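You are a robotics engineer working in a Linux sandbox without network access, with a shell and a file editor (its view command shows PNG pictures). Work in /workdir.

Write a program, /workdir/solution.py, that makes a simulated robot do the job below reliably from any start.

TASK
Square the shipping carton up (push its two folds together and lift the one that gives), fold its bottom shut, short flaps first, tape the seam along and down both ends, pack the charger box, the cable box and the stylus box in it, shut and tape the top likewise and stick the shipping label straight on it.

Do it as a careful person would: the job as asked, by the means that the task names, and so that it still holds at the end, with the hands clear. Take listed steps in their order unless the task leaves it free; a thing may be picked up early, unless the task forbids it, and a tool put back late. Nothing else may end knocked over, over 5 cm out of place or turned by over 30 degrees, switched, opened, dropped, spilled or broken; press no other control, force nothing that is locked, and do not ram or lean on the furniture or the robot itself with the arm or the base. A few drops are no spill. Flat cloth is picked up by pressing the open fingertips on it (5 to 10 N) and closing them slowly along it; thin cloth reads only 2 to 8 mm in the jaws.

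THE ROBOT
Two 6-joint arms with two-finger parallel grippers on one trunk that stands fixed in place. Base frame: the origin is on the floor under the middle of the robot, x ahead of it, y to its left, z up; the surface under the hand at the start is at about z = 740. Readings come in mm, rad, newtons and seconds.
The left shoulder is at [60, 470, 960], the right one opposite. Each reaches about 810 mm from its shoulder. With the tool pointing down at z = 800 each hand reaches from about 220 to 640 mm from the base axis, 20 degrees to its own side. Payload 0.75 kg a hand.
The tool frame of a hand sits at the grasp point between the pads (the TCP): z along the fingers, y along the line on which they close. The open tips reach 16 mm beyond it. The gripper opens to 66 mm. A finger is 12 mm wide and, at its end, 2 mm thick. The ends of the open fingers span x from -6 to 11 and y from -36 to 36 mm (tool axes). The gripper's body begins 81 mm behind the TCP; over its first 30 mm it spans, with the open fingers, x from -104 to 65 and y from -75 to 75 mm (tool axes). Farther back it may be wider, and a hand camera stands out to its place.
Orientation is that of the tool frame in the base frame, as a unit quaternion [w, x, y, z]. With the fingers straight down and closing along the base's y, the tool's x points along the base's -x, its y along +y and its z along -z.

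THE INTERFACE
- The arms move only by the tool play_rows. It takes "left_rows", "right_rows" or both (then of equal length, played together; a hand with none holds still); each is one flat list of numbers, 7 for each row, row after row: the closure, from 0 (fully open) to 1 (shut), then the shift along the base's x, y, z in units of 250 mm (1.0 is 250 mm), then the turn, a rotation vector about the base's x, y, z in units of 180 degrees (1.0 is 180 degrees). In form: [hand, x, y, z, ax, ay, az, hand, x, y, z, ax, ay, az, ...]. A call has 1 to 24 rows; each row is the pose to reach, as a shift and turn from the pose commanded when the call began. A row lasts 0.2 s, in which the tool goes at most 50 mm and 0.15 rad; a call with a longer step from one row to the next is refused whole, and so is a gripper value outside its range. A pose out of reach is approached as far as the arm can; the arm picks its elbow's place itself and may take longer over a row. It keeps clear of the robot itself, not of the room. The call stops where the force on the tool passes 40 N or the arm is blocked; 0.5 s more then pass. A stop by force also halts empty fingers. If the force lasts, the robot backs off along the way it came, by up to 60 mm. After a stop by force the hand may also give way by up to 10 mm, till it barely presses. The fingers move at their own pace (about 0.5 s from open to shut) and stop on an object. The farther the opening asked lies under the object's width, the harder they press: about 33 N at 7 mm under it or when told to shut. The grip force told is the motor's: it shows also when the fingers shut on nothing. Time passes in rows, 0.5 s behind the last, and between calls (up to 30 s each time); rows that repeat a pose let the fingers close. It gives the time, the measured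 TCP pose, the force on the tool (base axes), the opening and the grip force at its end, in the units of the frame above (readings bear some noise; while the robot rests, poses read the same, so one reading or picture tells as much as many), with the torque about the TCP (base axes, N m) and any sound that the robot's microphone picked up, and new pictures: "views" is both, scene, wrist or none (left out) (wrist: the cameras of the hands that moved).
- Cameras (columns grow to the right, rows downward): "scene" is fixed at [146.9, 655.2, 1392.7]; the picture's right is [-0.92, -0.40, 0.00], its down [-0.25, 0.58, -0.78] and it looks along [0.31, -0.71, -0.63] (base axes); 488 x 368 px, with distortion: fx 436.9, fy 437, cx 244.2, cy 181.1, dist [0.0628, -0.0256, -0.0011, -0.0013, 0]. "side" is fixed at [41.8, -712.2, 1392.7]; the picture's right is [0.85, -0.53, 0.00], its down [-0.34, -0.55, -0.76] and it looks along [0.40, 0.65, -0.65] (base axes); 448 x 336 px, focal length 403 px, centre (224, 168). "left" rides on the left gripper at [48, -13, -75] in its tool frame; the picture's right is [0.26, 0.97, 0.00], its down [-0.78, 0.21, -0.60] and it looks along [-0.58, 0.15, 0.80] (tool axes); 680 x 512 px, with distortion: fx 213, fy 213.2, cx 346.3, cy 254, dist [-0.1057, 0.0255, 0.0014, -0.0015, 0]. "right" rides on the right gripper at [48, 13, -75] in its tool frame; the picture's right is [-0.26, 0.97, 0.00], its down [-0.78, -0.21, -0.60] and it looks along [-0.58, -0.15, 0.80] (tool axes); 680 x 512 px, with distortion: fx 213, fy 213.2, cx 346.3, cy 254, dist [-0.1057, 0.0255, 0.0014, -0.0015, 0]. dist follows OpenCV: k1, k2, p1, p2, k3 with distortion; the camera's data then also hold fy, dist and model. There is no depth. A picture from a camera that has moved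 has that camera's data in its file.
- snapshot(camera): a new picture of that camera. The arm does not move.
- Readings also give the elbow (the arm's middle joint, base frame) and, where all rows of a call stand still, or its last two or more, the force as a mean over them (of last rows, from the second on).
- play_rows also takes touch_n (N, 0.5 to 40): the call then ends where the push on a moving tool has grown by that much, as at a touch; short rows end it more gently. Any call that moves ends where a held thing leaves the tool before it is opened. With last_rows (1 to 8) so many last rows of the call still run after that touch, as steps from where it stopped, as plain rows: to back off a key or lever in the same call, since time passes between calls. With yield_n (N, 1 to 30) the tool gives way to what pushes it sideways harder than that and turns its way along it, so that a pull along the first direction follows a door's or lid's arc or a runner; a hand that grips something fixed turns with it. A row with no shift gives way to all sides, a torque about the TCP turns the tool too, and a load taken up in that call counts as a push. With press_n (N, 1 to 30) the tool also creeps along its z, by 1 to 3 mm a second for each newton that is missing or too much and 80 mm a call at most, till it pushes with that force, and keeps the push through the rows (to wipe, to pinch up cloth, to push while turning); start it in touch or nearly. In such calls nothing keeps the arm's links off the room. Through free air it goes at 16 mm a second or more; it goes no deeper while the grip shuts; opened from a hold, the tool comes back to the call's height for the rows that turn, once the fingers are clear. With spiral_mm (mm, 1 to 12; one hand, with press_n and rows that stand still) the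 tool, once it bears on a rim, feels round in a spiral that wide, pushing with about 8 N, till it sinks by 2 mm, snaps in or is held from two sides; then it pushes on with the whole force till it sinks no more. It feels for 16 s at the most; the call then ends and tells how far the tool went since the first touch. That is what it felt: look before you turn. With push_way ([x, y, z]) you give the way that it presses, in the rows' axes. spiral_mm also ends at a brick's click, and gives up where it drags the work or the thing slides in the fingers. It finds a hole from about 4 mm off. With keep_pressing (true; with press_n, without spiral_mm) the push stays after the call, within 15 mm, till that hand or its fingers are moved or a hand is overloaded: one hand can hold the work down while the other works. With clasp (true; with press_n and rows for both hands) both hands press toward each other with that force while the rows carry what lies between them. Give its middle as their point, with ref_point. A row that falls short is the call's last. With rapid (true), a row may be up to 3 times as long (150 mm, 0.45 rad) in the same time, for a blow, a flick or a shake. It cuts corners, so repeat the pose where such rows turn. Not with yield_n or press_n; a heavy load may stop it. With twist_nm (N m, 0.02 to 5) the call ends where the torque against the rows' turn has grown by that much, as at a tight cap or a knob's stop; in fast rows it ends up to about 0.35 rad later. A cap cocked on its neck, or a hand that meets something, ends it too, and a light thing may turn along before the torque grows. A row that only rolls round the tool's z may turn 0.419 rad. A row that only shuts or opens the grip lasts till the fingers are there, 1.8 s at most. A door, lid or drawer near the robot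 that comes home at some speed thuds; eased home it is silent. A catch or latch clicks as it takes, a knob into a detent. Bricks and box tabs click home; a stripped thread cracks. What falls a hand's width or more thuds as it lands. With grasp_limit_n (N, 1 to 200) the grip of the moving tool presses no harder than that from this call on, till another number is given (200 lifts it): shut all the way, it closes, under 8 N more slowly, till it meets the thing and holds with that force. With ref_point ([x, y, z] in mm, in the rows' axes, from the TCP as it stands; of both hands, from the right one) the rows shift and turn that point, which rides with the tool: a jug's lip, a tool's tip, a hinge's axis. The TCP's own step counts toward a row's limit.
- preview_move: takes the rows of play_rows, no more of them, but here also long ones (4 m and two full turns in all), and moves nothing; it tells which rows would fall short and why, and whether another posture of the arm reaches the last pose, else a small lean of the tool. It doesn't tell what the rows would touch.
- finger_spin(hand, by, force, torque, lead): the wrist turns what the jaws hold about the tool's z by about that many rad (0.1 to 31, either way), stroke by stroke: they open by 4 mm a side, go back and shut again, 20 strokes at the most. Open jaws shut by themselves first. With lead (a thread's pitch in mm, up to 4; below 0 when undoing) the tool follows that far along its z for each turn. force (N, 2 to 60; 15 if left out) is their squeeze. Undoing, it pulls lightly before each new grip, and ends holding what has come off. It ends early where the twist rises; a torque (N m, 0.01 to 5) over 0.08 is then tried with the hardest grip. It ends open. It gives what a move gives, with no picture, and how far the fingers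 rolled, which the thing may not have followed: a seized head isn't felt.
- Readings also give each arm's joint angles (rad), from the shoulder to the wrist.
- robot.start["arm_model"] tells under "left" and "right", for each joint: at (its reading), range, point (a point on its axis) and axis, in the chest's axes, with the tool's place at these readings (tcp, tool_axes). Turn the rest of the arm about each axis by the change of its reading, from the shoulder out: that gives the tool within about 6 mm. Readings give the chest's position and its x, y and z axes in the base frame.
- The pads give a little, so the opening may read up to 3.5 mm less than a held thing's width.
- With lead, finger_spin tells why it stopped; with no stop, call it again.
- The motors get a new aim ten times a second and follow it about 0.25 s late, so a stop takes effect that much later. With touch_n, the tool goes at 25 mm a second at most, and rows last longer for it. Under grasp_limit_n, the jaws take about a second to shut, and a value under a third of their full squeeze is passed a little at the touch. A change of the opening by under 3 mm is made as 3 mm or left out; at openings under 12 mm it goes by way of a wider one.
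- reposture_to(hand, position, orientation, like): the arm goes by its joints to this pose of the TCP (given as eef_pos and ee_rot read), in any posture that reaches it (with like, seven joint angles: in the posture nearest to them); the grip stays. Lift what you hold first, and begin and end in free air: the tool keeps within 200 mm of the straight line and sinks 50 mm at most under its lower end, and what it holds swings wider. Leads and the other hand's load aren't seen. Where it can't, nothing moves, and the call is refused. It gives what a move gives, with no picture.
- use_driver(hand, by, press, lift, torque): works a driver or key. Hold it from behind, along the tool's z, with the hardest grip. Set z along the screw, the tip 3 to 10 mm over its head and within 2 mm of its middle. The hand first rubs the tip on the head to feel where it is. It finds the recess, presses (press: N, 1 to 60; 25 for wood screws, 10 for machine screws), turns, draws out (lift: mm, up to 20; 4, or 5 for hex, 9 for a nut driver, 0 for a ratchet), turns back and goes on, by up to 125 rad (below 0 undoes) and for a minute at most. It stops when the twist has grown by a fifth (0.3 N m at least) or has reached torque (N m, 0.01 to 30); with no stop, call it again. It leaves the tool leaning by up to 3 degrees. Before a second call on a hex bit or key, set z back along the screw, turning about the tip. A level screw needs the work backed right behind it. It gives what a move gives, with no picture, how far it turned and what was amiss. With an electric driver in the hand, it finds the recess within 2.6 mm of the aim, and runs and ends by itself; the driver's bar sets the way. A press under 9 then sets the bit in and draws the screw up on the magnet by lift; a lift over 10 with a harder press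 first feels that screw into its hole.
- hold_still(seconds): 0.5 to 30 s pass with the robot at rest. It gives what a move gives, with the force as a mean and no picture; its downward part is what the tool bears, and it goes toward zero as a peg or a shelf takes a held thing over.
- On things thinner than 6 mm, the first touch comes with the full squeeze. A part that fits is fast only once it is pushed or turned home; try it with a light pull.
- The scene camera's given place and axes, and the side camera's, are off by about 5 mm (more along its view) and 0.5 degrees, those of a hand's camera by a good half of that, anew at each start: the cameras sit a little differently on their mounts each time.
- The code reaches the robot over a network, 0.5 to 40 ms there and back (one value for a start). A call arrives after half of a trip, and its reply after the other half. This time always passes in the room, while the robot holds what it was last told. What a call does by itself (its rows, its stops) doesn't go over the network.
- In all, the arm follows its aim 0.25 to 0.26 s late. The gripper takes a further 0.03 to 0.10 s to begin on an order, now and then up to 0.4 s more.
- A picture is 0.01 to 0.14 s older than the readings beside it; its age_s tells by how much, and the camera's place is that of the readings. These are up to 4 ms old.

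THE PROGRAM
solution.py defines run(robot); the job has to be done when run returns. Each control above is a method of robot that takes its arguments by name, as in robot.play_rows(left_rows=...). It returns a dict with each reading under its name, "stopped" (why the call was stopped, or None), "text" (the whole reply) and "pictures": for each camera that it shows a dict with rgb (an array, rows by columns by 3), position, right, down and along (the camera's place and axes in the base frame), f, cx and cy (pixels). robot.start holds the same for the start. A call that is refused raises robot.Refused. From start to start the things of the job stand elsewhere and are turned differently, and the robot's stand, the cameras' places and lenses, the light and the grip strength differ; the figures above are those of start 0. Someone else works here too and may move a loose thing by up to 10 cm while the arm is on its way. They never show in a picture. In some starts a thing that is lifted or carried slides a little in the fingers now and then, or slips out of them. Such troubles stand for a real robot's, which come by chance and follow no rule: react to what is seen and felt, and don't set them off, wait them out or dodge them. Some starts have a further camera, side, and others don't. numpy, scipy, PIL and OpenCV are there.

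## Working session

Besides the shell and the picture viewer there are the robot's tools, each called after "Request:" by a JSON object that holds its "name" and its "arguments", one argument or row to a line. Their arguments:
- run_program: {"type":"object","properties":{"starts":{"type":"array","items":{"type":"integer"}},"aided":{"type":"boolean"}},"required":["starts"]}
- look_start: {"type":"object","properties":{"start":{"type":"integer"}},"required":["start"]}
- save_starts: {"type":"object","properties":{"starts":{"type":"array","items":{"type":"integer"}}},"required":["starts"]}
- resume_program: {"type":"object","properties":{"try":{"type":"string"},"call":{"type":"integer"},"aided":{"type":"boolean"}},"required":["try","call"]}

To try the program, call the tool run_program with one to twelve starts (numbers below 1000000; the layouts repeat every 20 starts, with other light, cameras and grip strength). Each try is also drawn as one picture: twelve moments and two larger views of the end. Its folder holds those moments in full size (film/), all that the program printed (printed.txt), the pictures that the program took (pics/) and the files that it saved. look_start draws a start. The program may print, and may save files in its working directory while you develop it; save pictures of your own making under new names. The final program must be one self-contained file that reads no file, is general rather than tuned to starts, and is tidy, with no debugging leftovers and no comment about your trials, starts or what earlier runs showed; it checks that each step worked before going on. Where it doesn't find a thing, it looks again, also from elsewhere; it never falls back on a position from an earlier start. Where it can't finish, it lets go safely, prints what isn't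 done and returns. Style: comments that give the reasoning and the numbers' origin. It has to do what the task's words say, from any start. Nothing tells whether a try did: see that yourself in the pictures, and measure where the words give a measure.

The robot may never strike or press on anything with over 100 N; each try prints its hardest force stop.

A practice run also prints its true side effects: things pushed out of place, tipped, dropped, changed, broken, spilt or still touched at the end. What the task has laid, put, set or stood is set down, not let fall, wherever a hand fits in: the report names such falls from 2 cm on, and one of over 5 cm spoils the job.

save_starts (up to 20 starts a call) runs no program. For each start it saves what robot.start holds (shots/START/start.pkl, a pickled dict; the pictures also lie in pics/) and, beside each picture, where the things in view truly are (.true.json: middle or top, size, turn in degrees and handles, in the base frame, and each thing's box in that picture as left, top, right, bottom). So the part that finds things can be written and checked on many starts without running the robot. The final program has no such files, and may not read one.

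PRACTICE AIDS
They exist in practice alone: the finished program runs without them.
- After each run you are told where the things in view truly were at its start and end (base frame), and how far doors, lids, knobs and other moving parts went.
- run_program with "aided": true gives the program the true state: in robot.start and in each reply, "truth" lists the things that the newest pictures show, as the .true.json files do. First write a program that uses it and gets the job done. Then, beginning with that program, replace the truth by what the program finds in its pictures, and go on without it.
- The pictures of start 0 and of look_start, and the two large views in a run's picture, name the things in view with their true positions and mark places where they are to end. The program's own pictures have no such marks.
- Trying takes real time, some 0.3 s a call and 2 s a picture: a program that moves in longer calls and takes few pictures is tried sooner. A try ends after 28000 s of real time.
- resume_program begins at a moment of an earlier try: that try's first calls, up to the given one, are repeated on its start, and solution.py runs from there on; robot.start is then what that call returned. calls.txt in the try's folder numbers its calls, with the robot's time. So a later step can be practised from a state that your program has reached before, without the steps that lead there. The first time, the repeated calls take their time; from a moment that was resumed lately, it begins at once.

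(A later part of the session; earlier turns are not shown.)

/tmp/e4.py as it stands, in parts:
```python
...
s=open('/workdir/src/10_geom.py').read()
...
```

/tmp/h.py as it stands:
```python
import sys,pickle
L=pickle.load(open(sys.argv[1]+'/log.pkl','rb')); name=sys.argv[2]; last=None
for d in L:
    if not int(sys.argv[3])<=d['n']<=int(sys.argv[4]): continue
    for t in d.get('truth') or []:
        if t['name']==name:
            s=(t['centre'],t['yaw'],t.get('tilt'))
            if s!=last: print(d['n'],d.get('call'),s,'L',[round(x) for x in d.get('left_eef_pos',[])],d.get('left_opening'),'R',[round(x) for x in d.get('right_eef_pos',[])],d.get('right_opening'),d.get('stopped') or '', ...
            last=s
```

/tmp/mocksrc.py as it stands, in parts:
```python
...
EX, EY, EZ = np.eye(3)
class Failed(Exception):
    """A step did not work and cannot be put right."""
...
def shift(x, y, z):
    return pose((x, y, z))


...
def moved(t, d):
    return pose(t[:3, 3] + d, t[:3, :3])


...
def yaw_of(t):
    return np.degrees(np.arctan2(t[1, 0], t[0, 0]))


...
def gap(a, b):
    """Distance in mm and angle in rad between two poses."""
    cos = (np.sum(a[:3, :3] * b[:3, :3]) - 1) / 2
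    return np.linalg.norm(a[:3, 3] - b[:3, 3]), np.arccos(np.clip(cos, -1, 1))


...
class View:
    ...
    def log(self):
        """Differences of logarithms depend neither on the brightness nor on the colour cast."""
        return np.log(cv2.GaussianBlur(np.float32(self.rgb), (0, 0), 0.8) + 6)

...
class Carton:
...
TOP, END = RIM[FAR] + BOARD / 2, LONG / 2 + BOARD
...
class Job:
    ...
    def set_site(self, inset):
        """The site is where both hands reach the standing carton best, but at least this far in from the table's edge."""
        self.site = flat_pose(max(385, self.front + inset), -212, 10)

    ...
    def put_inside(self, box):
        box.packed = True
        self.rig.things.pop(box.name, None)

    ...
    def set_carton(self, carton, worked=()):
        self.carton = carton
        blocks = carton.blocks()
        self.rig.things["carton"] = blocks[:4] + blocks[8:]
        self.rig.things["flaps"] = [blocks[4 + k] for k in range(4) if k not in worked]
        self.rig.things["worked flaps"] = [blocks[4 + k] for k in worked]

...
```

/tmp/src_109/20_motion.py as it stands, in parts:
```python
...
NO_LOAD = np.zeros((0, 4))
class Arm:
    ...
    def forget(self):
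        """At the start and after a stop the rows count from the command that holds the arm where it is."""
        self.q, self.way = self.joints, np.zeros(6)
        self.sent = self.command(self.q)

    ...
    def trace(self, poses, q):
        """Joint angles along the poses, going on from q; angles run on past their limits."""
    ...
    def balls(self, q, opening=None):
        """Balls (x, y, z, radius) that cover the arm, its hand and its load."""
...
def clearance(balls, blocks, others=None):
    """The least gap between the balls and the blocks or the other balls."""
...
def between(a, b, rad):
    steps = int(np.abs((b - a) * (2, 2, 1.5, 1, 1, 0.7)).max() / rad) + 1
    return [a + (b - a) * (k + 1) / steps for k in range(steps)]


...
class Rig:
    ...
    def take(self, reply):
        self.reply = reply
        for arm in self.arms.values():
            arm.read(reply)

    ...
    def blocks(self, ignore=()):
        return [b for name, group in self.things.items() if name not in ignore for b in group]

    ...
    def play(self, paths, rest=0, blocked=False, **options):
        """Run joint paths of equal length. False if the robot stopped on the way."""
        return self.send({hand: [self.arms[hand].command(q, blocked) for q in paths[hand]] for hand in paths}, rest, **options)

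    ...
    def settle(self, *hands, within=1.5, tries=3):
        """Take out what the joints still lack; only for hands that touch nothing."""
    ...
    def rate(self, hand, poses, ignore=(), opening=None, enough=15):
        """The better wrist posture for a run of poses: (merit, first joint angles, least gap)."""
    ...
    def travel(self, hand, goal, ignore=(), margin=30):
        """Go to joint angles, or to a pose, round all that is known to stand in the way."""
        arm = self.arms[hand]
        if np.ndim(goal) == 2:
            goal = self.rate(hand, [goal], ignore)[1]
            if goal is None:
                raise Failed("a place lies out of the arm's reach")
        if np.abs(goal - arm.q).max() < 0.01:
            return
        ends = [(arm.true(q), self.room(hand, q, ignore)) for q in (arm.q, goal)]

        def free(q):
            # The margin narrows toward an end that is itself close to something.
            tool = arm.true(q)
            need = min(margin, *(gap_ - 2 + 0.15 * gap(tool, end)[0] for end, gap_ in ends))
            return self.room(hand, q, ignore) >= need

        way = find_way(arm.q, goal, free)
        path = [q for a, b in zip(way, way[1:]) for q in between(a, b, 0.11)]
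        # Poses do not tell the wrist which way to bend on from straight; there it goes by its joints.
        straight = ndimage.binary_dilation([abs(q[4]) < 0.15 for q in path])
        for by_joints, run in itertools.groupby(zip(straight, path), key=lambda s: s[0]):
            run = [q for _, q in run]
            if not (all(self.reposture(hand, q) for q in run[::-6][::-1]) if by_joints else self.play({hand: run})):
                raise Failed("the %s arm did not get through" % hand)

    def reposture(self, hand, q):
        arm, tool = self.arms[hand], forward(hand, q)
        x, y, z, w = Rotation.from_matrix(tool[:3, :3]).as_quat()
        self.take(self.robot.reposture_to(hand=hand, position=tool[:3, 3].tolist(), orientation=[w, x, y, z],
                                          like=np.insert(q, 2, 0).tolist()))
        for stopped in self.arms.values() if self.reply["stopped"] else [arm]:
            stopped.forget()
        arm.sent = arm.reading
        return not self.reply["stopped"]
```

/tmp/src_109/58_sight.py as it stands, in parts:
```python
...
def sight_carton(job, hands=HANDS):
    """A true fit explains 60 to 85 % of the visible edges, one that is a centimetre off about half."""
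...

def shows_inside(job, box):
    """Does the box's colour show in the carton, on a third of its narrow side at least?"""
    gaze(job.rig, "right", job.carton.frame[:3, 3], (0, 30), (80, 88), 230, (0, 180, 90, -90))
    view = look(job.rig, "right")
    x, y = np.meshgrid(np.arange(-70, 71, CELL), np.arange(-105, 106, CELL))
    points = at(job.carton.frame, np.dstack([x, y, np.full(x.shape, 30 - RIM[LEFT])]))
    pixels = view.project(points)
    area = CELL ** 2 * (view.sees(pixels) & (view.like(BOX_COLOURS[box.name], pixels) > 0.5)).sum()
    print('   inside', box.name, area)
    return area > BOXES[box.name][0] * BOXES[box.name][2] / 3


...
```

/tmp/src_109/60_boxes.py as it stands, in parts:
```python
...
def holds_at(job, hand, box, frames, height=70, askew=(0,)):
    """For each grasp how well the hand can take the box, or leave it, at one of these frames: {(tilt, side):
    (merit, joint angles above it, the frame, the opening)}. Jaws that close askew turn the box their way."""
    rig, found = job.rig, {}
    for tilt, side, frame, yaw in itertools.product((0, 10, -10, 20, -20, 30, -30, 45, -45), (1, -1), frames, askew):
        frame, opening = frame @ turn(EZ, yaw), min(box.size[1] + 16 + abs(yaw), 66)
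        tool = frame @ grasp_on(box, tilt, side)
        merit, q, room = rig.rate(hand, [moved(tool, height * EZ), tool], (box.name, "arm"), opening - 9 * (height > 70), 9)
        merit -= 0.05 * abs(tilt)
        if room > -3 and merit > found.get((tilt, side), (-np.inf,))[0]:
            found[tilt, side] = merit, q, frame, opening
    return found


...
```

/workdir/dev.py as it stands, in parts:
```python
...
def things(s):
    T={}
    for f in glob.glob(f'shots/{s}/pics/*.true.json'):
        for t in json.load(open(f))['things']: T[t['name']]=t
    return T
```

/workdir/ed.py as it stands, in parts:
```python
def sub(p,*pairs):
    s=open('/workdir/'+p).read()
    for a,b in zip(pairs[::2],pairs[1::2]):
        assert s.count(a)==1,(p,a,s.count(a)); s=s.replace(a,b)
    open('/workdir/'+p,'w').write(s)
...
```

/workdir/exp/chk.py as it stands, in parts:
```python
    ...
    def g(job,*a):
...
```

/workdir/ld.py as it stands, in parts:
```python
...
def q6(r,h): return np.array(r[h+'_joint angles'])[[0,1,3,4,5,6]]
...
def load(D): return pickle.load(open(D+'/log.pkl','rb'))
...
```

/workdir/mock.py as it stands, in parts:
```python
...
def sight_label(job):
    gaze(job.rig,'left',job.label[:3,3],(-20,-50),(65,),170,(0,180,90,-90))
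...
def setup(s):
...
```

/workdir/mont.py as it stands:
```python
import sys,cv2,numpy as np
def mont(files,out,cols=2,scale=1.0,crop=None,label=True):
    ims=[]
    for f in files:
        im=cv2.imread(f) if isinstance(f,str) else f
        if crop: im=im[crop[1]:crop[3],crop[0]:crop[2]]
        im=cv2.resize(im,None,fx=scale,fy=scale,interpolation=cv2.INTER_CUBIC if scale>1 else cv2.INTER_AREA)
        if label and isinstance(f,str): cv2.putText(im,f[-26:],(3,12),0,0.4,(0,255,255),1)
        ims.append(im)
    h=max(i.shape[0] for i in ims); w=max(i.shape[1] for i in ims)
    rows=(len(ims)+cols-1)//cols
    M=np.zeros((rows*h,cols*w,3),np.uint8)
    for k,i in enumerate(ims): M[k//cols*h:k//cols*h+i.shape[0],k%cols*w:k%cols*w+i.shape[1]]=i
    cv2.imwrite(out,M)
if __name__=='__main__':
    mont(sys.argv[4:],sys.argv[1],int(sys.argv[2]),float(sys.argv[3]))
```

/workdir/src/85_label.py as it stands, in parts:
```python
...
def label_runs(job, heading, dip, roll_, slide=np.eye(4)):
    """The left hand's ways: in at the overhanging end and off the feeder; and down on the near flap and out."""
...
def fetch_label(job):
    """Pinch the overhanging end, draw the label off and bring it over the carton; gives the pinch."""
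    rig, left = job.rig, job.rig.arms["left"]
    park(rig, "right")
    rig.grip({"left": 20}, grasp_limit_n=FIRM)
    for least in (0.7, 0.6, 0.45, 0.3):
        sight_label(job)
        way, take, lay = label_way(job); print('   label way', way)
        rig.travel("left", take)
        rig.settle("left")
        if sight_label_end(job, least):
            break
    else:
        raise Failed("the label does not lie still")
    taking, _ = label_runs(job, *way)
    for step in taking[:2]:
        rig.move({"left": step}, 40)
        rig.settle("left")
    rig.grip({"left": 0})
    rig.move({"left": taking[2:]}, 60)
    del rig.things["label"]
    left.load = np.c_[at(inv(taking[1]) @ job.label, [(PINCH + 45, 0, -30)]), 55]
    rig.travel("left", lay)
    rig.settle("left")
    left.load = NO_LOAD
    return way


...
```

```bash
cd /workdir && grep -h "label way" runs/*/out.txt | sort | uniq -c; grep -l "Refused" runs/1*/out.txt runs/1*/printed.txt runs/09*/out.txt 2>/dev/null; cat src/10_geom.py
```

```text
     15    label way (-15, 20, -90)
      9    label way (0, 20, -90)
     23    label way (0, 20, 90)
      2    label way (0, 30, 90)
      2    label way (0, 54, 90)
      1    label way (15, 54, 90)
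runs/110_start219/out.txt
"""Square up, tape, pack, seal and label a shipping carton.

The flat carton first serves as a pattern to calibrate the arms and cameras. All things are then found by fitting their
known shapes to the pictures. Each step looks at what it has achieved and goes on from there, so it can be begun again
after a mishap. Lengths are in mm; STEPS, near the end, lists the job.
"""
import contextlib
import functools
import itertools

import numpy as np
import cv2
from scipy import ndimage, optimize
from scipy.spatial.transform import Rotation

HANDS = ("left", "right")
TABLE = 740.0                   # height of the table top (task sheet)
EX, EY, EZ = np.eye(3)


class Failed(Exception):
    """A step did not work and cannot be put right."""


# ------------------------------------------------------------------ geometry
# Poses are 4 x 4 matrices in mm; angles in the task's steps are in degrees.

def vec(*a):
    return np.array(a, float)


def unit(v):
    return np.asarray(v, float) / np.linalg.norm(v)


def pose(p=(0, 0, 0), rot=None):
    t = np.eye(4)
    t[:3, 3] = p
    if rot is not None:
        t[:3, :3] = rot
    return t


def shift(x, y, z):
    return pose((x, y, z))


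def rot_of(v):
    return cv2.Rodrigues(np.asarray(v, float))[0]


def rotvec(rot):
    return Rotation.from_matrix(rot[:3, :3]).as_rotvec()


def turn(axis, degrees, about=(0, 0, 0)):
    rot = rot_of(unit(axis) * np.radians(degrees))
    return pose(np.asarray(about, float) - rot @ about, rot)


def inv(t):
    return pose(-t[:3, :3].T @ t[:3, 3], t[:3, :3].T)


def at(t, points):
    return np.asarray(points, float) @ t[:3, :3].T + t[:3, 3]


def moved(t, d):
    return pose(t[:3, 3] + d, t[:3, :3])


def aim(p, z, y):
    """Tool pose at p with the fingers along z, closing as nearly along y as can be."""
    z = unit(z)
    y = unit(y - z * np.dot(y, z))
    return pose(p, np.column_stack([np.cross(y, z), y, z]))


def flat_pose(x, y, yaw, z=TABLE):
    return shift(x, y, z) @ turn(EZ, yaw)


def yaw_of(t):
    return np.degrees(np.arctan2(t[1, 0], t[0, 0]))


def wrap(degrees, period=360.0):
    return (degrees + period / 2) % period - period / 2


def gap(a, b):
    """Distance in mm and angle in rad between two poses."""
    cos = (np.sum(a[:3, :3] * b[:3, :3]) - 1) / 2
    return np.linalg.norm(a[:3, 3] - b[:3, 3]), np.arccos(np.clip(cos, -1, 1))


def blend(a, b, s):
    step = rot_of(s * rotvec(b[:3, :3] @ a[:3, :3].T))
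    return pose(a[:3, 3] + s * (b[:3, 3] - a[:3, 3]), step @ a[:3, :3])


def nudged(t, d):
    """The pose shifted by d[:3] and turned about its own origin by the rotation vector d[3:]."""
    return pose(t[:3, 3] + d[:3], rot_of(d[3:6]) @ t[:3, :3])


def offset(a, b):
    """The six numbers that nudge a into b."""
    return np.r_[b[:3, 3] - a[:3, 3], rotvec(b[:3, :3] @ a[:3, :3].T)]


# ---------------------------------------------------------------- kinematics
# Link lengths and joint ranges as robot.start["arm_model"] gives them; its third joint is fixed.

SIDE = {"left": -1, "right": 1}
UPPER_OUT, UPPER, FOREARM, HAND = 60.0, 300.0, 300.0, 199.7
# Two ranges are cut short: the elbow stays out of the room behind the robot, and bent, since near the
# stretched arm the joints' friction reads as 40 N on the tool.
LIMITS = np.array([[-3.054, 3.054], [-0.9, 1.221], [0.6, 3.106],
                   [-3.054, 3.054], [-1.832, 2.199], [-3.054, 3.054]])
TOOL_AXES = np.array([[0, 0, 1.0], [0, 1, 0], [-1, 0, 0]])


def tipped(p, heading, dip, roll=0, tip=(4, 0, 16)):
    """Tool pose that has its point tip at p; at roll 0 the jaws are level and the camera is underneath."""
    return pose(p) @ turn(EZ, heading) @ turn(EY, dip) @ pose(rot=TOOL_AXES) @ turn(EZ, roll) @ pose(-vec(*tip))


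def shoulder(hand):
    return vec(60, -470 * SIDE[hand], 960)


def spin(axis, a):
    c, s = np.cos(a), np.sin(a)
    return np.array([[[1, 0, 0], [0, c, -s], [0, s, c]], [[c, 0, s], [0, 1, 0], [-s, 0, c]],
                     [[c, -s, 0], [s, c, 0], [0, 0, 1]]][axis])


def chain(hand, q):
    """Tool pose, the six joint axes and a point on each."""
    s, top = SIDE[hand], shoulder(hand)
    waist = spin(2, s * q[0])
    elbow = top + waist @ spin(1, q[1]) @ (UPPER_OUT, 0, UPPER)
    fore = waist @ spin(1, q[1] + q[2] - np.pi / 2)
    wrist = elbow + FOREARM * fore[:, 0]
    rolled = fore @ spin(0, s * q[3])
    last = rolled @ spin(1, q[4]) @ spin(0, s * q[5])
    axes = np.array([s * EZ, waist[:, 1], waist[:, 1], s * fore[:, 0], rolled[:, 1], s * last[:, 0]])
    points = np.array([top, top, elbow, wrist, wrist, wrist])
    return pose(wrist + HAND * last[:, 0], last @ TOOL_AXES), axes, points


def forward(hand, q):
    return chain(hand, q)[0]


def inverse(hand, tool, flip=False):
    """Joint angles with the elbow up; beyond reach the elbow's angle comes out under its limit."""
    s = SIDE[hand]
    w = tool[:3, 3] - HAND * tool[:3, 2] - shoulder(hand)
    heading, out = np.arctan2(w[1], w[0]), np.hypot(w[0], w[1])
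    upper, crook = np.hypot(UPPER_OUT, UPPER), np.arctan2(UPPER_OUT, UPPER)
    cos = (w @ w - upper ** 2 - FOREARM ** 2) / (2 * upper * FOREARM)
    bend = np.arccos(np.clip(cos, -1, 1))
    lift = np.arctan2(out, w[2]) - crook - np.arctan2(FOREARM * np.sin(bend), upper + FOREARM * np.cos(bend))
    elbow = bend + crook if cos <= 1 else 1 - cos
    m = (spin(2, heading) @ spin(1, lift + bend + crook - np.pi / 2)).T @ tool[:3, :3] @ TOOL_AXES.T
    f = -1 if flip else 1
    return vec(s * heading, lift, elbow, s * np.arctan2(f * m[1, 0], -f * m[2, 0]),
               f * np.arccos(np.clip(m[0, 0], -1, 1)), s * np.arctan2(f * m[0, 1], f * m[0, 2]))
```

```bash
cd /workdir && cat > /tmp/r1.py <<'E'
import sys; sys.path.insert(0,'/workdir')
from ld import *
np.set_printoptions(precision=2)
L=load('runs/110_start219')
for d in L[1019:1030]:
    if 'left_eef_pos' in d: print(d['n'],d['call'],d['left_eef_pos'],q6(d,'left'),d['right_eef_pos'],d['left_elbow'])
import collections
# all repostures in runs
n=0
for D in sorted(glob.glob('runs/1*')):
    if not os.path.exists(D+'/log.pkl'): continue
    L=load(D); r=[(d['n']) for d in L if d['call']=='reposture_to']; n+=len(r)
    print(D,len(L),len(r))
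print(n)
E
python3 /tmp/r1.py; sed -n 1020,1032p runs/110_start219/calls.txt | cut -c1-400
```

```text
1021 play_rows [440.6, 58.8, 821.8] [ 1.17  1.08  1.07 -1.26  1.46  0.48] [311.0, -377.4, 1122.2] [175.2, 201.1, 1048.9]
1022 play_rows [441.2, 58.4, 824.3] [ 1.17  1.07  1.08 -1.25  1.46  0.49] [310.9, -377.4, 1122.3] [174.9, 202.0, 1052.1]
1023 play_rows [471.0, 73.3, 825.8] [ 1.1   1.06  1.09 -1.29  1.41  0.48] [310.8, -377.5, 1122.3] [191.1, 210.0, 1053.9]
1024 play_rows [472.4, 75.5, 825.0] [ 1.1   1.05  1.11 -1.29  1.4   0.49] [310.5, -377.7, 1122.3] [191.2, 211.0, 1056.0]
1025 play_rows [473.7, 76.0, 830.4] [ 1.1   1.04  1.11 -1.3   1.4   0.48] [310.4, -377.7, 1122.3] [192.0, 212.3, 1059.0]
1026 play_rows [451.0, 64.2, 954.3] [ 1.15  0.82  1.1  -1.25  1.51  0.28] [310.2, -377.8, 1122.4] [167.2, 233.2, 1120.9]
1027 play_rows [431.0, -136.4, 1183.2] [ 1.1   0.59  0.97 -1.68  0.29  0.11] [310.0, -377.8, 1122.6] [158.1, 275.9, 1175.0]
1029 play_rows [431.1, -136.5, 1184.1] [ 1.1   0.59  0.97 -1.68  0.29  0.1 ] [310.2, -378.1, 1122.6] [158.1, 275.9, 1175.0]
1030 play_rows [430.9, -136.2, 1187.0] [ 1.1   0.59  0.97 -1.7   0.29  0.12] [310.1, -378.1, 1122.5] [158.1, 277.0, 1176.1]
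runs/100_start39 1019 4
runs/100_start45 1056 6
runs/100_start47 853 0
runs/100_start48 976 6
runs/100_start51 1027 9
runs/100_start53 1201 6
runs/100_start55 1065 2
runs/101_start60 1369 6
runs/101_start61 1025 9
runs/101_start62 1058 5
runs/101_start63 1279 7
runs/101_start66 1148 10
runs/101_start69 996 2
runs/101_start77 278 0
runs/102_start64 6701 4
runs/102_start66 1083 2
runs/102_start70 1258 7
runs/102_start72 1147 1
runs/102_start74 1038 12
runs/102_start76 1058 2
runs/102_start77 873 0
runs/103_start72 161 0
runs/104_start77 390 2
runs/106_start102 465 6
runs/106_start122 172 2
runs/106_start142 173 2
runs/107_start102 272 2
runs/107_start109 393 0
runs/107_start112 292 0
runs/107_start113 180 4
runs/107_start114 169 7
runs/107_start122 208 2
runs/107_start125 185 1
runs/108_start108 166 4
runs/108_start109 201 0
runs/108_start128 192 5
runs/108_start129 199 0
runs/108_start149 212 0
runs/110_start200 1010 4
runs/110_start206 1060 2
runs/110_start208 1074 6
runs/110_start211 1257 11
runs/110_start217 1023 2
runs/110_start219 1267 14
runs/110_start231 1135 13
189
1020 1749.2 s snapshot
1021 1750.0 s play_rows
1022 1751.4 s play_rows
1023 1752.9 s play_rows
1024 1754.2 s play_rows
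1025 1755.2 s play_rows
1026 1758.2 s play_rows
1027 1761.2 s play_rows
1028 1761.3 s snapshot
1029 1762.2 s play_rows
1030 1763.2 s play_rows
1031 1768.5 s play_rows
1032 1769.9 s play_rows
```

```bash
cd /workdir && cat src/30_view.py | sed -n 120,215p; cat src/55_see_carton.py; grep -n "def astray" -A16 src/70_form.py
```

```text
    def across(self, points, tangents, camera=None):
        """Pixels of points on edges, and the edges' normals there: outward where a face lies to the left."""
        pixels = self.project(points, camera)
        along = self.project(points + tangents, camera) - pixels
        along /= np.linalg.norm(along, axis=-1, keepdims=True) + 1e-9
        return pixels, np.stack([-along[..., 1], along[..., 0]], -1)

    def edges(self, image, points, tangents, reach, camera=None, signed=True, least=0.05):
        """The strongest step of the image within reach (pixels) across each edge point."""
        pixels, normals = self.across(points, tangents, camera)
        s = np.arange(-reach - 1.5, reach + 1.6, 0.5)
        grid = pixels[:, None] + normals[:, None] * s[:, None]
        sideways = normals[:, None, ::-1] * (1.5, -1.5)
        profile = sum(self.sample(image, grid + k * sideways) for k in (-1, 0, 1)) / 3
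        step, s = profile[:, :-4] - profile[:, 4:], s[2:-2]
        step = step if signed else np.linalg.norm(step.reshape(step.shape[:2] + (-1,)), axis=2)
        peaks = (step[:, 1:-1] >= step[:, :-2]) & (step[:, 1:-1] > step[:, 2:])
        # Very strong steps count little more than clear ones, so that the nearer of two wins.
        k = 1 + np.argmax((np.minimum(step, 0.3 + 0.2 * step) * np.exp(-0.5 * (s / reach) ** 2))[:, 1:-1] * peaks, 1)
        a, b, c = (step[np.arange(len(k)), k + d] for d in (-1, 0, 1))
        found = s[k] + 0.5 * np.clip((a - c) / (2 * (a - 2 * b + c) - 1e-9), -0.5, 0.5)
        seen = self.sees(grid, points[:, None]).all(1)
        return pixels + normals * found[:, None], normals, seen & (b > least) & (b >= np.maximum(a, c)), seen


def behind(eye, rays, balls):
    """Which rays from the eye meet one of the balls (those round the eye itself apart)."""
    centres = balls[:, :3] - eye
    distance = np.linalg.norm(centres, axis=1)
    cos = np.sqrt(1 - np.minimum(balls[:, 3] / distance, 1) ** 2)
    outside = distance > balls[:, 3] + 5
    rays = rays / np.linalg.norm(rays, axis=1, keepdims=True)
    return (rays @ (centres / distance[:, None]).T > cos)[:, outside].any(1)


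def first_hit(eye, rays, blocks):
    """How far each ray goes from the eye till it meets a block."""
    rays, depth = rays / np.linalg.norm(rays, axis=1, keepdims=True), np.full(len(rays), 1e4)
    for frame, half in blocks:
        faces = (np.array([-half, half]) - at(frame, eye))[:, None] / (rays @ frame[:3, :3].T + 1e-12)
        enter, leave = faces.min(0).max(1), faces.max(0).min(1)
        depth = np.where((0 < enter) & (enter < leave), np.minimum(depth, enter), depth)
    return depth


def edge_points(segments, count):
    """Points spread over the segments, and the segments' directions at them."""
    segments = np.asarray(segments, float)
    s = np.linspace(0.07, 0.93, count)[:, None]
    points = segments[:, None, 0] * (1 - s) + segments[:, None, 1] * s
    along = segments[:, 1] - segments[:, 0]
    return points.reshape(-1, 3), np.repeat(along / np.linalg.norm(along, axis=1, keepdims=True), count, 0)


def placed_camera(view, arm, error=None):
    """The true pose of a hand's camera when it took the view."""
    error = arm.error if error is None else error
    told = inv(forward(arm.hand, view.joints)) @ view.told
    return arm.true(view.joints, error) @ nudged(told, error[9:])


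def look(rig, name):
    view = View(rig.robot.snapshot(camera=name)["pictures"][name])
    view.name, view.told = name, view.camera
    if name in HANDS:
        view.joints = rig.arms[name].joints
        view.camera = placed_camera(view, rig.arms[name])
    else:
        view.camera = rig.fixed[name]
    view.hide(np.vstack([a.balls(a.joints, a.width) for a in rig.arms.values()]))
    return view


def look_round(rig):
    return [look(rig, name) for name in (*HANDS, *rig.fixed)]


def gaze(rig, hand, target, headings, dips, distance, rolls=(90, -90)):
    """Point the hand so that the target shows between its camera's edge and its fingers."""
    runs = [[tipped(target, *way, (40, 0, distance))] for way in itertools.product(headings, dips, rolls)]
    _, q, room = rig.best(hand, runs, enough=40)
    if room > 15:
        rig.travel(hand, q)


def viewpoints(rig, hand, target, distances, tilts, count=400):
    """Joint angles, found by chance, at which the hand points at the target from free air."""
    arm, random, found = rig.arms[hand], np.random.default_rng(1), []
    for _ in range(count):
        z = (turn(EZ, random.uniform(0, 360)) @ turn(EX, random.uniform(*tilts)))[:3, :3] @ -EZ
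        tool = aim(target - z * random.uniform(*distances), z, random.normal(size=3))
        for flip in (False, True):
            q = arm.solve(tool, flip)
            if slack(q) > 0.2 and abs(q[3]) < 1.5 and abs(q[5]) < 2.2 and abs(q[4]) > 0.25 and rig.room(hand, q) > 30:
                found.append(q)
    return found


# ------------------------------------------------------ seeing the carton
# Card differs little from the wood, so the carton is found by its edges alone.

def exposed(view, points, blocks):
    """Which points on the carton's edges its own panels do not hide."""
    sight = points - view.camera[:3, 3]
    return first_hit(view.camera[:3, 3], sight, blocks) > np.linalg.norm(sight, axis=1) - 6


def search_place(views, carton, reach, turns, step):
    """The carton shifted and turned to where its edges find most support."""
    spots = np.dstack(np.meshgrid(*[np.arange(-reach, reach + 1, step)] * 2, 0)[:3]).reshape(-1, 1, 3)
    best = (-np.inf, None)
    for yaw in turns:
        turned = carton.changed(yaw=yaw)
        points, tangents = edge_points(turned.edges(), 4)
        scores = 0
        for view in views:
            shown = exposed(view, points, turned.blocks())
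            scores = scores + view.support(spots + points[shown], tangents[shown]).sum(1)
        best = max(best, (scores.max(), turned.changed(*spots[scores.argmax(), 0, :2])), key=lambda b: b[0])
    return best[1]


def search_flaps(views, carton):
    """Set each upper flap to the angle with most support; one that no camera sees stays as it is thought to be."""
    for side in (FAR, NEAR, LEFT, RIGHT):
        if side % 2 and carton.flaps[UPPER_FLAPS, [FAR, NEAR]].min() > 35:
            break
        angles = np.arange(-80, 111 if side % 2 else 91, 2.5)
        points, tangents = edge_points([edge for a in angles for edge in carton.flap_edges(side, angle=a)], 6)
        # The other flaps' angles are in doubt too, so only the long ones count as hiding the short ones.
        blocks = carton.blocks()[:4] + (carton.blocks()[4:8:2] if side % 2 else [])
        scores = sum(view.support(points, tangents) * exposed(view, points, blocks) for view in views)
        scores = scores.reshape(len(angles), -1).sum(1) - np.minimum(np.abs(angles - carton.flaps[UPPER_FLAPS, side]) / 10, 3)
        carton.flaps[UPPER_FLAPS, side] = angles[scores.argmax()]


def fit_carton(views, carton, reaches):
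    @functools.cache
    def model(d):
        changed = carton.changed(*d)
        return edge_points(changed.edges(), 7), changed.blocks()

    def outline(d, view):
        (points, tangents), blocks = model(tuple(d))
        return points, tangents, exposed(view, points, blocks)

    d, share = fit_edges(views, [view.tones for view in views], outline, np.zeros(8), (8, 8, 5, 6, 8, 8, 8, 8), reaches, False)
    return carton.changed(*d), share


def measure_carton(views, guess, reach):
    """The carton as the views show it within reach of a guess; and the share of its edges that were found."""
    carton = search_place(views, guess, reach, range(-44, 45, 4) if reach > 40 else range(-12, 13, 3), 6)
    for reaches in ((6, 4), (4, 3)):
        if not carton.taped:
            search_flaps(views, carton)
        carton, share = fit_carton(views, carton, reaches)
    return carton, share


def tape_gaps(job, views):
    """Where the views show no tape: mm along the seam from its middle, going on down the end walls.
    Tape is less blue than the card on both sides of it, by 0.3 in glare and 0.9 in shade."""
    along = np.arange(-165, 166, 10)
    points = at(job.carton.frame, [[(x, np.clip(y, -END - 2, END + 2), TOP + 1 - max(abs(y) - END, 0)) for y in along]
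                                   for x in (-44, -6, 6, 44)])
    contrast, count = 0, 0.01
    for view in views:
        pixels = view.project(points)
        seen = (view.sees(pixels, points) & exposed(view, points.reshape(-1, 3), job.carton.blocks()).reshape(4, -1)).all(0)
        contrast, count = contrast + seen * (vec(1, -1, -1, 1) / 2 @ view.sample(view.tones, pixels)[..., 1]), count + seen
    return along[ndimage.binary_opening(contrast / count < 0.2, (1, 1))]
349:def astray(job):
350-    """Is the carton skew, or too far from the site for the hands? After a mishap it is taken to be."""
351-    off = inv(job.site) @ job.carton.frame
352-    return job.mishap or job.carton.skew < -3.5 or np.hypot(*off[:2, 3]) > 20 or abs(yaw_of(off)) > 6
353-
354-
355-def fold_shut(job):
356-    """Short flaps first, then the long ones, which stay half shut. Over the boxes the short ones have less room to swing."""
357-    opening, in_way = dict.fromkeys((LEFT, RIGHT), 25 if job.carton.turned else 21), set()
358-    for _ in range(16):
359-        flaps = job.carton.flaps[UPPER_FLAPS]
360-        side = min((LEFT, RIGHT), key=lambda k: flaps[k] - 30 * (k in in_way))
361-        if min(flaps[NEAR], flaps[FAR]) > 40 and flaps[side] > 70:
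362-            return
363-        if astray(job):
364-            true_up(job)
365-        elif flaps[side] >= 85 and not in_way:
```

```bash
cd /workdir && cat mock.py mk20; cat clean.py
```

```text
"offline kinematic dry run: python3 mock.py [layouts]"
import glob,pickle,json,sys,time,io,contextlib,traceback
src=''.join(open(f).read() for f in sorted(glob.glob('/workdir/src/*.py')))
src=src.replace('if before > 360:','if True:').replace('if 4 < before - apart() < 10:','if True:').replace('arm.width < 12','False')
open('/tmp/mocksrc.py','w').write(src); exec(compile(src,'/tmp/mocksrc.py','exec'))
np.set_printoptions(precision=1,suppress=True,linewidth=200)
def things(s): return pickle.load(open('/workdir/layouts.pkl','rb'))[s]
class Bot:
    n=0
    def hold_still(s,**k): pass
def send(self,commands,rest=0,**o):
    self.robot.n+=1
    for h in commands:
        a=self.arms[h]; a.joints=a.q; a.reading=forward(h,a.q); a.width=a.opening
        r=self.room(h,a.q,('carton','flaps','worked flaps','table','gun','label','feeder',*BOXES))
        if r<WORST[0]: B=a.balls(a.q)[:-2]; WORST[:]=r,h,['%s:%d'%(f.name,f.lineno) for f in traceback.extract_stack() if f.name[0]!='<'][:-4][-3:]+[n for n,b in self.things.items() if b and abs(clearance(B,b)-r)<.01]
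    self.reply={'stopped':None,'heard':'rip snap'}; return True
def reposture(self,h,q):
    a=self.arms[h]; a.joints=a.q=q; a.reading=forward(h,q); return True
Rig.send=send; Rig.reposture=reposture; Rig.settle=lambda *a,**k:None
WORST=[99]
nop=lambda *a,**k:None
st=cs=watch_gun=watch_label=look_round=look=record=nop
def sight_gun(job): return True
def fit_held_label(v,p): return np.eye(4),1
def sight_stuck_label(job):
    sight_carton(job); return None if 'label' in job.rig.things else inv(job.carton.frame)@over_carton(job,0,0)
def tp(T,n): t=T[n]; return flat_pose(t['centre'][0],t['centre'][1],t['yaw'],t['centre'][2])
def sight_box(*a): return True
def find_box(job,box): job.put_inside(box)
shade=nop
def sight_flat(job): park(job.rig,'left'); gaze(job.rig,'right',job.flat[:3,3],(0,20),(80,),330,(0,180))
def sight_carton(job,hands=HANDS): carton_views(job,hands); job.doubts=[]
def tape_gaps(job,v):
    if not job.carton.taped: job.m=0
    if job.m==1: job.m=2; return vec(50,60)
    return vec(*([-50,60],0,[-50,-60],[])[job.m])
_ls=lay_strip
def lay_strip(job): _ls(job); job.m+=1
def sight_hold(job):
    l=LEAN-8*job.carton.turned+DL; set_hold(job,inv(raised(np.eye(4),90,l))@turn(EY,90,(150,0,-29)))
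def sight_label_end(*a): return True
def sight_label(job):
    gaze(job.rig,'left',job.label[:3,3],(-20,-50),(65,),170,(0,180,90,-90))
import os; DL=float(os.environ.get("DL",0))
EDGES=[(249,444),(189,348),(198,396),(288,390),(198,396),(243,387),(291,300),(198,300),(186,393),(177,342),(249,348),(174,396),(243,339),(200,350),(192,495),(177,345),(294,300),(294,291),(291,396),(189,393)]
def setup(s):
    T=things(s); R=Bot(); R.start=pickle.load(open(f'/workdir/shots/{s}/start.pkl','rb')); g=Rig(R); job=Job(g)
    F=tp(T,'shipping carton')@turn(EZ,90)@shift(0,-74,0); F[2,3]=TABLE; job.lay_flat(F)
    for b in job.boxes.values(): job.put(b,tp(T,b.name))
    job.put_gun(tp(T,'red tape gun')@shift(0,2,0)); job.gun_place=job.gun; job.put_label(tp(T,'shipping label')@turn(EZ,90))
    F=tp(T,'leaflet'); F[2,3]=TABLE; job.put_leaflet(F)
    job.front,job.left_edge=EDGES[s]
    for h in HANDS: park(g,h)
    return job
if __name__=='__main__':
  for s in map(int,sys.argv[1:]) if sys.argv[1:] else range(20):
    out=io.StringIO(); t=time.time(); msg='ok'; name='setup'; W=[]
    with contextlib.redirect_stdout(out):
        try:
            job=setup(s)
            for name,f in STEPS[1:]:
                WORST[:]=[99]; print('==',name); f(job)
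                if WORST[0]<8: W.append('%s %.0f %s %s'%(name,*WORST))
        except Exception as e: msg='%s: %r in %s'%(name,e,[f.name for f in traceback.extract_tb(e.__traceback__)][1:]); traceback.print_exc(file=sys.stdout)
    open('/tmp/mock%d.txt'%s,'w').write(out.getvalue())
    print(s,'%.0fs'%(time.time()-t),msg,W,flush=True)
def why(g,hand,run,ignore=()):
    a=g.arms[hand]; P=[run[0]]+densify({hand:run},25,.15)[hand]; out=[]
    for flip in (False,True):
        path=a.trace(P,a.solve(P[0],flip)); S=np.minimum(path-LIMITS[:,0],LIMITS[:,1]-path); i,j=np.unravel_index(S.argmin(),S.shape)
        G={n:[clearance(a.balls(q)[:-2],b) for q in path] for n,b in g.things.items() if b and n not in ignore}; n=min(G,key=lambda n:min(G[n]))
        out.append((min(S.min()*100,min(G[n])),'j%d %.2f@%d w%.2f %s %.0f@%d/%d'%(j,S.min(),i,np.abs(path[:,4]).min(),n,min(G[n]),np.argmin(G[n]),len(path))))
    return max(out)
#!/bin/bash
cd /workdir; export OMP_NUM_THREADS=1 OPENBLAS_NUM_THREADS=1
python3 mock.py 0 1 2 3 4 5 6 7 8 9 > /tmp/m1.txt 2>&1 & sleep 1; python3 mock.py 10 11 12 13 14 15 16 17 18 19 > /tmp/m2.txt 2>&1; wait; cat /tmp/m1.txt /tmp/m2.txt | cut -c1-250
"build the production file from src/ without the logging"
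import glob,re,ast,sys
s=''.join(open(f).read() for f in sorted(glob.glob('/workdir/src/*.py')))
DBG=r'''(?:print\(['"]   |print\('site'|print\(len\(views\)|st\(|cs\(|watch_gun\(|watch_label\()'''
out=[]
for l in s.split('\n'):
    if re.match(r'\s*'+DBG,l): continue
    out.append(re.sub(r'; '+DBG+'.*$','',l))
s='\n'.join(out).lstrip('\n'); ast.parse(s)
open(sys.argv[1] if len(sys.argv)>1 else '/workdir/solution.py','w').write(s)
print(len(out),'lines; prints:',[l.strip()[:60] for l in out if 'print(' in l],'long:',sum(len(l)>130 for l in out))
```

```bash
cd /workdir && cat > /tmp/e1.py <<'E'
import sys; sys.path.insert(0,'/workdir')
from ed import sub
sub('src/85_label.py','''    best = (-np.inf, None)
    for way in itertools.product((0, -15, 15, -30), (20, 30, 42, 54), (90, -90)):
        rated = [job.rig.rate("left", run, ("label", "carton", "flaps"), enough=6) for run in label_runs(job, *way)]
        if min(room for _, _, room in rated) > -3:
            (merit, take, _), (merit_, lay, _) = rated
            best = max(best, (merit + merit_ - 0.5 * way[1] - 0.1 * abs(way[0]) - np.abs(take - lay).sum(), (way, take, lay)),
                       key=lambda b: b[0])
''','''    left, best = job.rig.arms["left"], (-np.inf, None)
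    for way in itertools.product((0, -15, 15, -30), (20, 30, 42, 54), (90, -90)):
        runs = label_runs(job, *way)
        merits, (take, lay), rooms = zip(*(job.rig.rate("left", run, ("label", "carton", "flaps"), enough=6) for run in runs))
        if min(rooms) > -3:
            # At the feeder the hand's body is close to the carton; and the wrist had better not straighten on the way.
            to_carton = min(clearance(left.balls(q), job.carton.blocks()) for q in left.trace(runs[0], take))
            cost = 0.5 * way[1] + 0.1 * abs(way[0]) + np.abs(take - lay).sum() + 5 * (take[4] * lay[4] < 0)
            best = max(best, (sum(merits) + 0.6 * min(to_carton, 20) - cost, (way, take, lay)), key=lambda b: b[0])
''')
sub('src/85_label.py','''    rig.travel("left", lay)
    rig.settle("left")
    left.load = NO_LOAD
''','''    follow_carton(job)
    rig.travel("left", left.trace(label_runs(job, *way)[1][:1], lay)[0])
    rig.settle("left")
    left.load = NO_LOAD
''')
sub('src/58_sight.py','''def shows_inside(job, box):''','''def follow_carton(job):
    """Has the carton been moved since both hands saw it? The right one alone sees it less exactly, to about 8 mm and 3 degrees."""
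    before = job.carton
    with contextlib.suppress(Failed):
        sight_carton(job, ["right"])
    print('   follow', gap(before.frame, job.carton.frame))
    if np.all(np.less(gap(before.frame, job.carton.frame), (8, 0.05))):
        job.set_carton(before)


def shows_inside(job, box):''')
sub('src/20_motion.py','''        # Poses do not tell the wrist which way to bend on from straight; there it goes by its joints.
        straight = ndimage.binary_dilation([abs(q[4]) < 0.15 for q in path])
        for by_joints, run in itertools.groupby(zip(straight, path), key=lambda s: s[0]):
            run = [q for _, q in run]
            if not (all(self.reposture(hand, q) for q in run[::-6][::-1]) if by_joints else self.play({hand: run})):
                raise Failed("the %s arm did not get through" % hand)
''','''        straight = ndimage.binary_dilation([abs(q[4]) < 0.15 for q in path])
        for by_joints, run in itertools.groupby(zip(straight, path), key=lambda s: s[0]):
            run = [q for _, q in run]
            if not (self.pass_straight(hand, run) if by_joints else self.play({hand: run})):
                raise Failed("the %s arm did not get through" % hand)

    def pass_straight(self, hand, path):
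        """Poses do not tell the wrist which way to bend on from straight, so there it goes by its joints.
        If the robot refuses that, short rows have to do."""
        arm = self.arms[hand]
        try:
            return all(self.reposture(hand, q) for q in path[::-6][::-1])
        except self.robot.Refused:
            print('   refused', arm.q, path[-1])
            if self.play({hand: between(arm.q, path[-1], 0.06)}, rest=3) and np.abs(arm.joints - arm.q).max() < 0.5:
                return True
            arm.forget()
            return False
''')
sub('src/60_boxes.py','''        merit, q, room = rig.rate(hand, [moved(tool, height * EZ), tool], (box.name, "arm"), opening - 9 * (height > 70), 9)
        merit -= 0.05 * abs(tilt)
        if room > -3 and merit > found.get((tilt, side), (-np.inf,))[0]:
            found[tilt, side] = merit, q, frame, opening
''','''        run = [moved(tool, height * EZ), tool]
        merit, q, room = rig.rate(hand, run, (box.name, "arm"), opening - 9 * (height > 70), 9)
        merit -= 0.05 * abs(tilt)
        if room > -3 and merit > found.get((tilt, side), (-np.inf,))[0]:
            # Card gives way to a finger that grazes it, but the feeder does not.
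            if room > 6 or rig.rate(hand, run, rig.things.keys() - {"feeder"} | {"arm"}, opening)[2] > 6:
                found[tilt, side] = merit, q, frame, opening
''')
E
python3 /tmp/e1.py && grep -n "carry\|STOP\|TROUBLE" runs/110_start211/out.txt | cut -c1-220 | head -30; sed -n 1,12p ed.py
```

```text
14:   carry left charger box (0, -1) 0 merits 15 15 [340. 320.]
19:   carry right stylus box (10, -1) -25 merits 8 14 [260. -20.]
24:  #97 STOP stopped in row 4 (right hand): the force on the tool passed its limit at 40 N (the readings are from after the stop); the commanded pose is now the measured one
26:#97 TROUBLE Failed('a move was stopped (stopped in row 4 (right hand): the force on the tool passed its limit at 40 N (the readings are from after the stop); the commanded pose is now the measured one)') work_at:2709 
29:   carry right stylus box (-30, 1) 25 merits 9 12 [260. -20.]
34:  #112 STOP stopped in row 6 (right hand): the force on the tool passed its limit at 40 N (the readings are from after the stop); the commanded pose is now the measured one
36:#112 TROUBLE Failed('a move was stopped (stopped in row 6 (right hand): the force on the tool passed its limit at 40 N (the readings are from after the stop); the commanded pose is now the measured one)') work_at:2709
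39:   carry right stylus box (10, -1) -25 merits 2 14 [260. -20.]
46:   carry right stylus box (10, -1) -25 merits 2 14 [260. -20.]
49:  #161 STOP stopped in row 4 (right hand): the force on the tool passed its limit at 40 N (the readings are from after the stop); the commanded pose is now the measured one
52:  #163 STOP stopped in row 5 (right hand): the force on the tool passed its limit at 41 N (the readings are from after the stop); the commanded pose is now the measured one
54:#163 TROUBLE Failed('a move was stopped (stopped in row 5 (right hand): the force on the tool passed its limit at 41 N (the readings are from after the stop); the commanded pose is now the measured one)') work_at:2709
57:   carry right stylus box (10, -1) -25 merits 2 14 [260. -20.]
60:  #176 STOP stopped in row 2 (right hand): the force on the tool passed its limit at 40 N (the readings are from after the stop); the commanded pose is now the measured one
63:   carry left stylus box (0, 1) 0 merits 9 15 [400. 240.]
358:   carry left stylus box (0, 1) 0 merits 15 10 [280. -20.]
365:   carry right stylus box (-10, 1) 0 merits 8 6 [ 363. -211.]
374:   carry left cable box (-10, 1) 0 merits 13 13 [240. -20.]
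381:   carry right cable box (-10, 1) 0 merits 14 6 [ 414. -201.]
390:   carry left charger box (-10, 1) 0 merits 14 13 [240. -20.]
397:   carry right charger box (-10, 1) 0 merits 14 11 [ 389. -206.]
def sub(p,*pairs):
    s=open('/workdir/'+p).read()
    for a,b in zip(pairs[::2],pairs[1::2]):
        assert s.count(a)==1,(p,a,s.count(a)); s=s.replace(a,b)
    open('/workdir/'+p,'w').write(s)
def cut(p,a,b,new):
    s=open('/workdir/'+p).read(); i=s.index(a); j=s.index(b,i) if b else len(s); open('/workdir/'+p,'w').write(s[:i]+new+s[j:])
```

```bash
cd /workdir && for i in $(seq 0 19); do cp /tmp/mock$i.txt /tmp/old_mock$i.txt 2>/dev/null; done; time ./mk20; for i in $(seq 0 19); do echo "$i $(grep -h 'label way' /tmp/mock$i.txt) | old $(grep -h 'label way' /tmp/old_mock$i.txt) | carries $(grep -c carry /tmp/mock$i.txt) old $(grep -c carry /tmp/old_mock$i.txt)"; done; sed -n 1,16p /tmp/mock11.txt
```

```text
0 11s ok ["standing it up 8 right ['stand_up:1891', 'robot']"]
1 11s ok ["squaring the carton 6 left ['clear_away:1655', 'put_aside:1644', 'carry:1600', 'robot']", "standing it up 8 right ['stand_up:1891', 'robot']"]
2 18s ok ["standing it up 8 right ['stand_up:1891', 'robot']"]
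3 13s ok []
4 14s ok ["squaring the carton 7 left ['clear_away:1655', 'put_aside:1644', 'carry:1600', 'robot']", "standing it up 8 right ['stand_up:1891', 'robot']"]
5 17s ok []
6 17s ok []
7 20s ok ["standing it up 7 right ['stand_up:1891', 'robot']"]
8 24s ok ["standing it up 8 right ['stand_up:1891', 'robot']", "packing 2 left ['pack:1690', 'put_aside:1644', 'carry:1600', 'robot']"]
9 29s ok ["standing it up 8 right ['stand_up:1891', 'robot']"]
10 24s ok []
11 16s ok ["squaring the carton 1 left ['square:2690', 'open_up:1866', 'robot']", "labelling 6 left ['stick_label:2543', 'lay_label:2528', 'robot']"]
12 19s ok ["standing it up 8 right ['stand_up:1891', 'robot']"]
13 13s ok []
14 23s ok ["standing it up 8 right ['stand_up:1891', 'robot']"]
15 20s ok ["standing it up 8 right ['stand_up:1891', 'robot']", "labelling 3 left ['stick_label:2543', 'lay_label:2528', 'robot']"]
16 12s ok []
17 25s ok ["standing it up 5 right ['stand_up:1890', 'robot']"]
18 12s ok []
19 19s ok ["standing it up 8 right ['stand_up:1891', 'robot']", "packing 8 right ['pack:1690', 'carry:1600', 'robot']"]
0    label way (-15, 20, 90) | old    label way (-15, 20, 90) | carries 8 old 8
1    label way (15, 20, -90) | old    label way (0, 20, -90) | carries 8 old 8
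2    label way (15, 20, -90) | old    label way (0, 20, 90) | carries 10 old 10
3    label way (0, 20, 90) | old    label way (0, 20, 90) | carries 8 old 8
4    label way (15, 20, -90) | old    label way (0, 20, 90) | carries 8 old 8
5    label way (-15, 20, -90) | old    label way (-15, 20, 90) | carries 8 old 8
6    label way (-15, 20, -90) | old    label way (0, 20, 90) | carries 9 old 9
7    label way (15, 20, -90) | old    label way (0, 20, 90) | carries 9 old 9
8    label way (-15, 20, 90) | old    label way (0, 20, 90) | carries 7 old 7
9    label way (0, 30, 90) | old    label way (0, 30, 90) | carries 8 old 8
10    label way (0, 20, 90) | old    label way (0, 20, 90) | carries 8 old 8
11    label way (0, 54, 90) | old    label way (0, 54, 90) | carries 9 old 9
12    label way (15, 20, -90) | old    label way (0, 20, 90) | carries 8 old 8
13    label way (15, 20, -90) | old    label way (0, 20, 90) | carries 7 old 7
14    label way (15, 20, -90) | old    label way (0, 20, -90) | carries 8 old 8
15    label way (0, 20, 90) | old    label way (0, 20, 90) | carries 8 old 8
16    label way (0, 20, 90) | old    label way (0, 20, 90) | carries 8 old 8
17    label way (-15, 20, -90) | old    label way (0, 20, 90) | carries 8 old 8
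18    label way (0, 20, 90) | old    label way (0, 20, 90) | carries 8 old 8
19    label way (-15, 20, 90) | old    label way (-15, 20, 90) | carries 6 old 6
== squaring the carton
site [ 385. -212.] flat [ 315.4 -314.4] 12.000000000000004 place [ 330. -350.] 0.0 3.2994141620655455
   carry left charger box (0, -1) 0 merits 15 15 [340. 320.]
   carry right stylus box (45, -1) 25 merits 11 11 [260. -20.]
   carry left stylus box (0, 1) 0 merits 14 15 [400. 240.]
   flat [ 315.4 -314.4] 12.0
   approach right 0 of 1 gap 44 [ 0.9  0.6  1.5 -0.   1.   0.9]
   flat [ 317.8 -337.3] 0.0
   approach left 6 of 16 gap 1 [ 1.1  0.8  1.3  0.4  0.3 -2.1]
   approach right 0 of 2 gap 40 [-0.5  0.1  2.3  0.5  1.  -0.8]
   ready [   0.  -201.9    8.9]
   pushed [  -0.  -143.9   17.3] up 0.0 apart 325.7 inward 42
   lifted [   0.  -129.1   71.3] apart 319.4 inward 45
== standing it up
   approach right 3 of 8 gap 8 [ 2.   0.2  2.6 -1.   1.5  1.3]
== folding the bottom shut
real	3m3.760s
user	5m54.259s
sys	0m0.119s
```

```bash
cd /workdir && cat > /tmp/lw2.py <<'E'
import sys; sys.path.insert(0,'/workdir')
from mock import *
import mock
np.set_printoptions(precision=1)
for s in range(20):
    job=setup(s); g=job.rig; job.set_site(98)
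    c=Carton(job.site@shift(0,0,TOP)); c.flaps[:]=90; c.turned=True; c.taped=True; job.set_carton(c)
    for b in job.boxes.values(): job.put_inside(b)
    left=g.arms['left']; left.opening=20; mock.sight_label(job); out=[]
    for way in itertools.product((0,-15,15,-30),(20,30,42,54),(90,-90)):
        runs=label_runs(job,*way)
        merits,(take,lay),rooms=zip(*(g.rate('left',run,('label','carton','flaps'),enough=6) for run in runs))
        if min(rooms)>-3:
            tc=min(clearance(left.balls(q),c.blocks()) for q in left.trace(runs[0],take))
            cost=0.5*way[1]+0.5*abs(way[0])+np.abs(take-lay).sum()+4*(take[4]*lay[4]<0)
            out.append((sum(merits)+.6*min(tc,20)-cost,way,tc,take[4]*lay[4]<0,min(rooms)))
    out.sort(reverse=True)
    print(s,job.label[:2,3].round(),round(yaw_of(job.label)),' | '.join('%.1f %s c%.0f%s r%.0f'%(a,w,t,' X'*int(x),r) for a,w,t,x,r in out[:3]))
E
python3 /tmp/lw2.py
```

```text
Traceback (most recent call last):
  File "/tmp/lw2.py", line 7, in <module>
    c=Carton(job.site@shift(0,0,TOP)); c.flaps[:]=90; c.turned=True; c.taped=True; job.set_carton(c)
                                                      ^^^^^^^^
AttributeError: property 'turned' of 'Carton' object has no setter
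```

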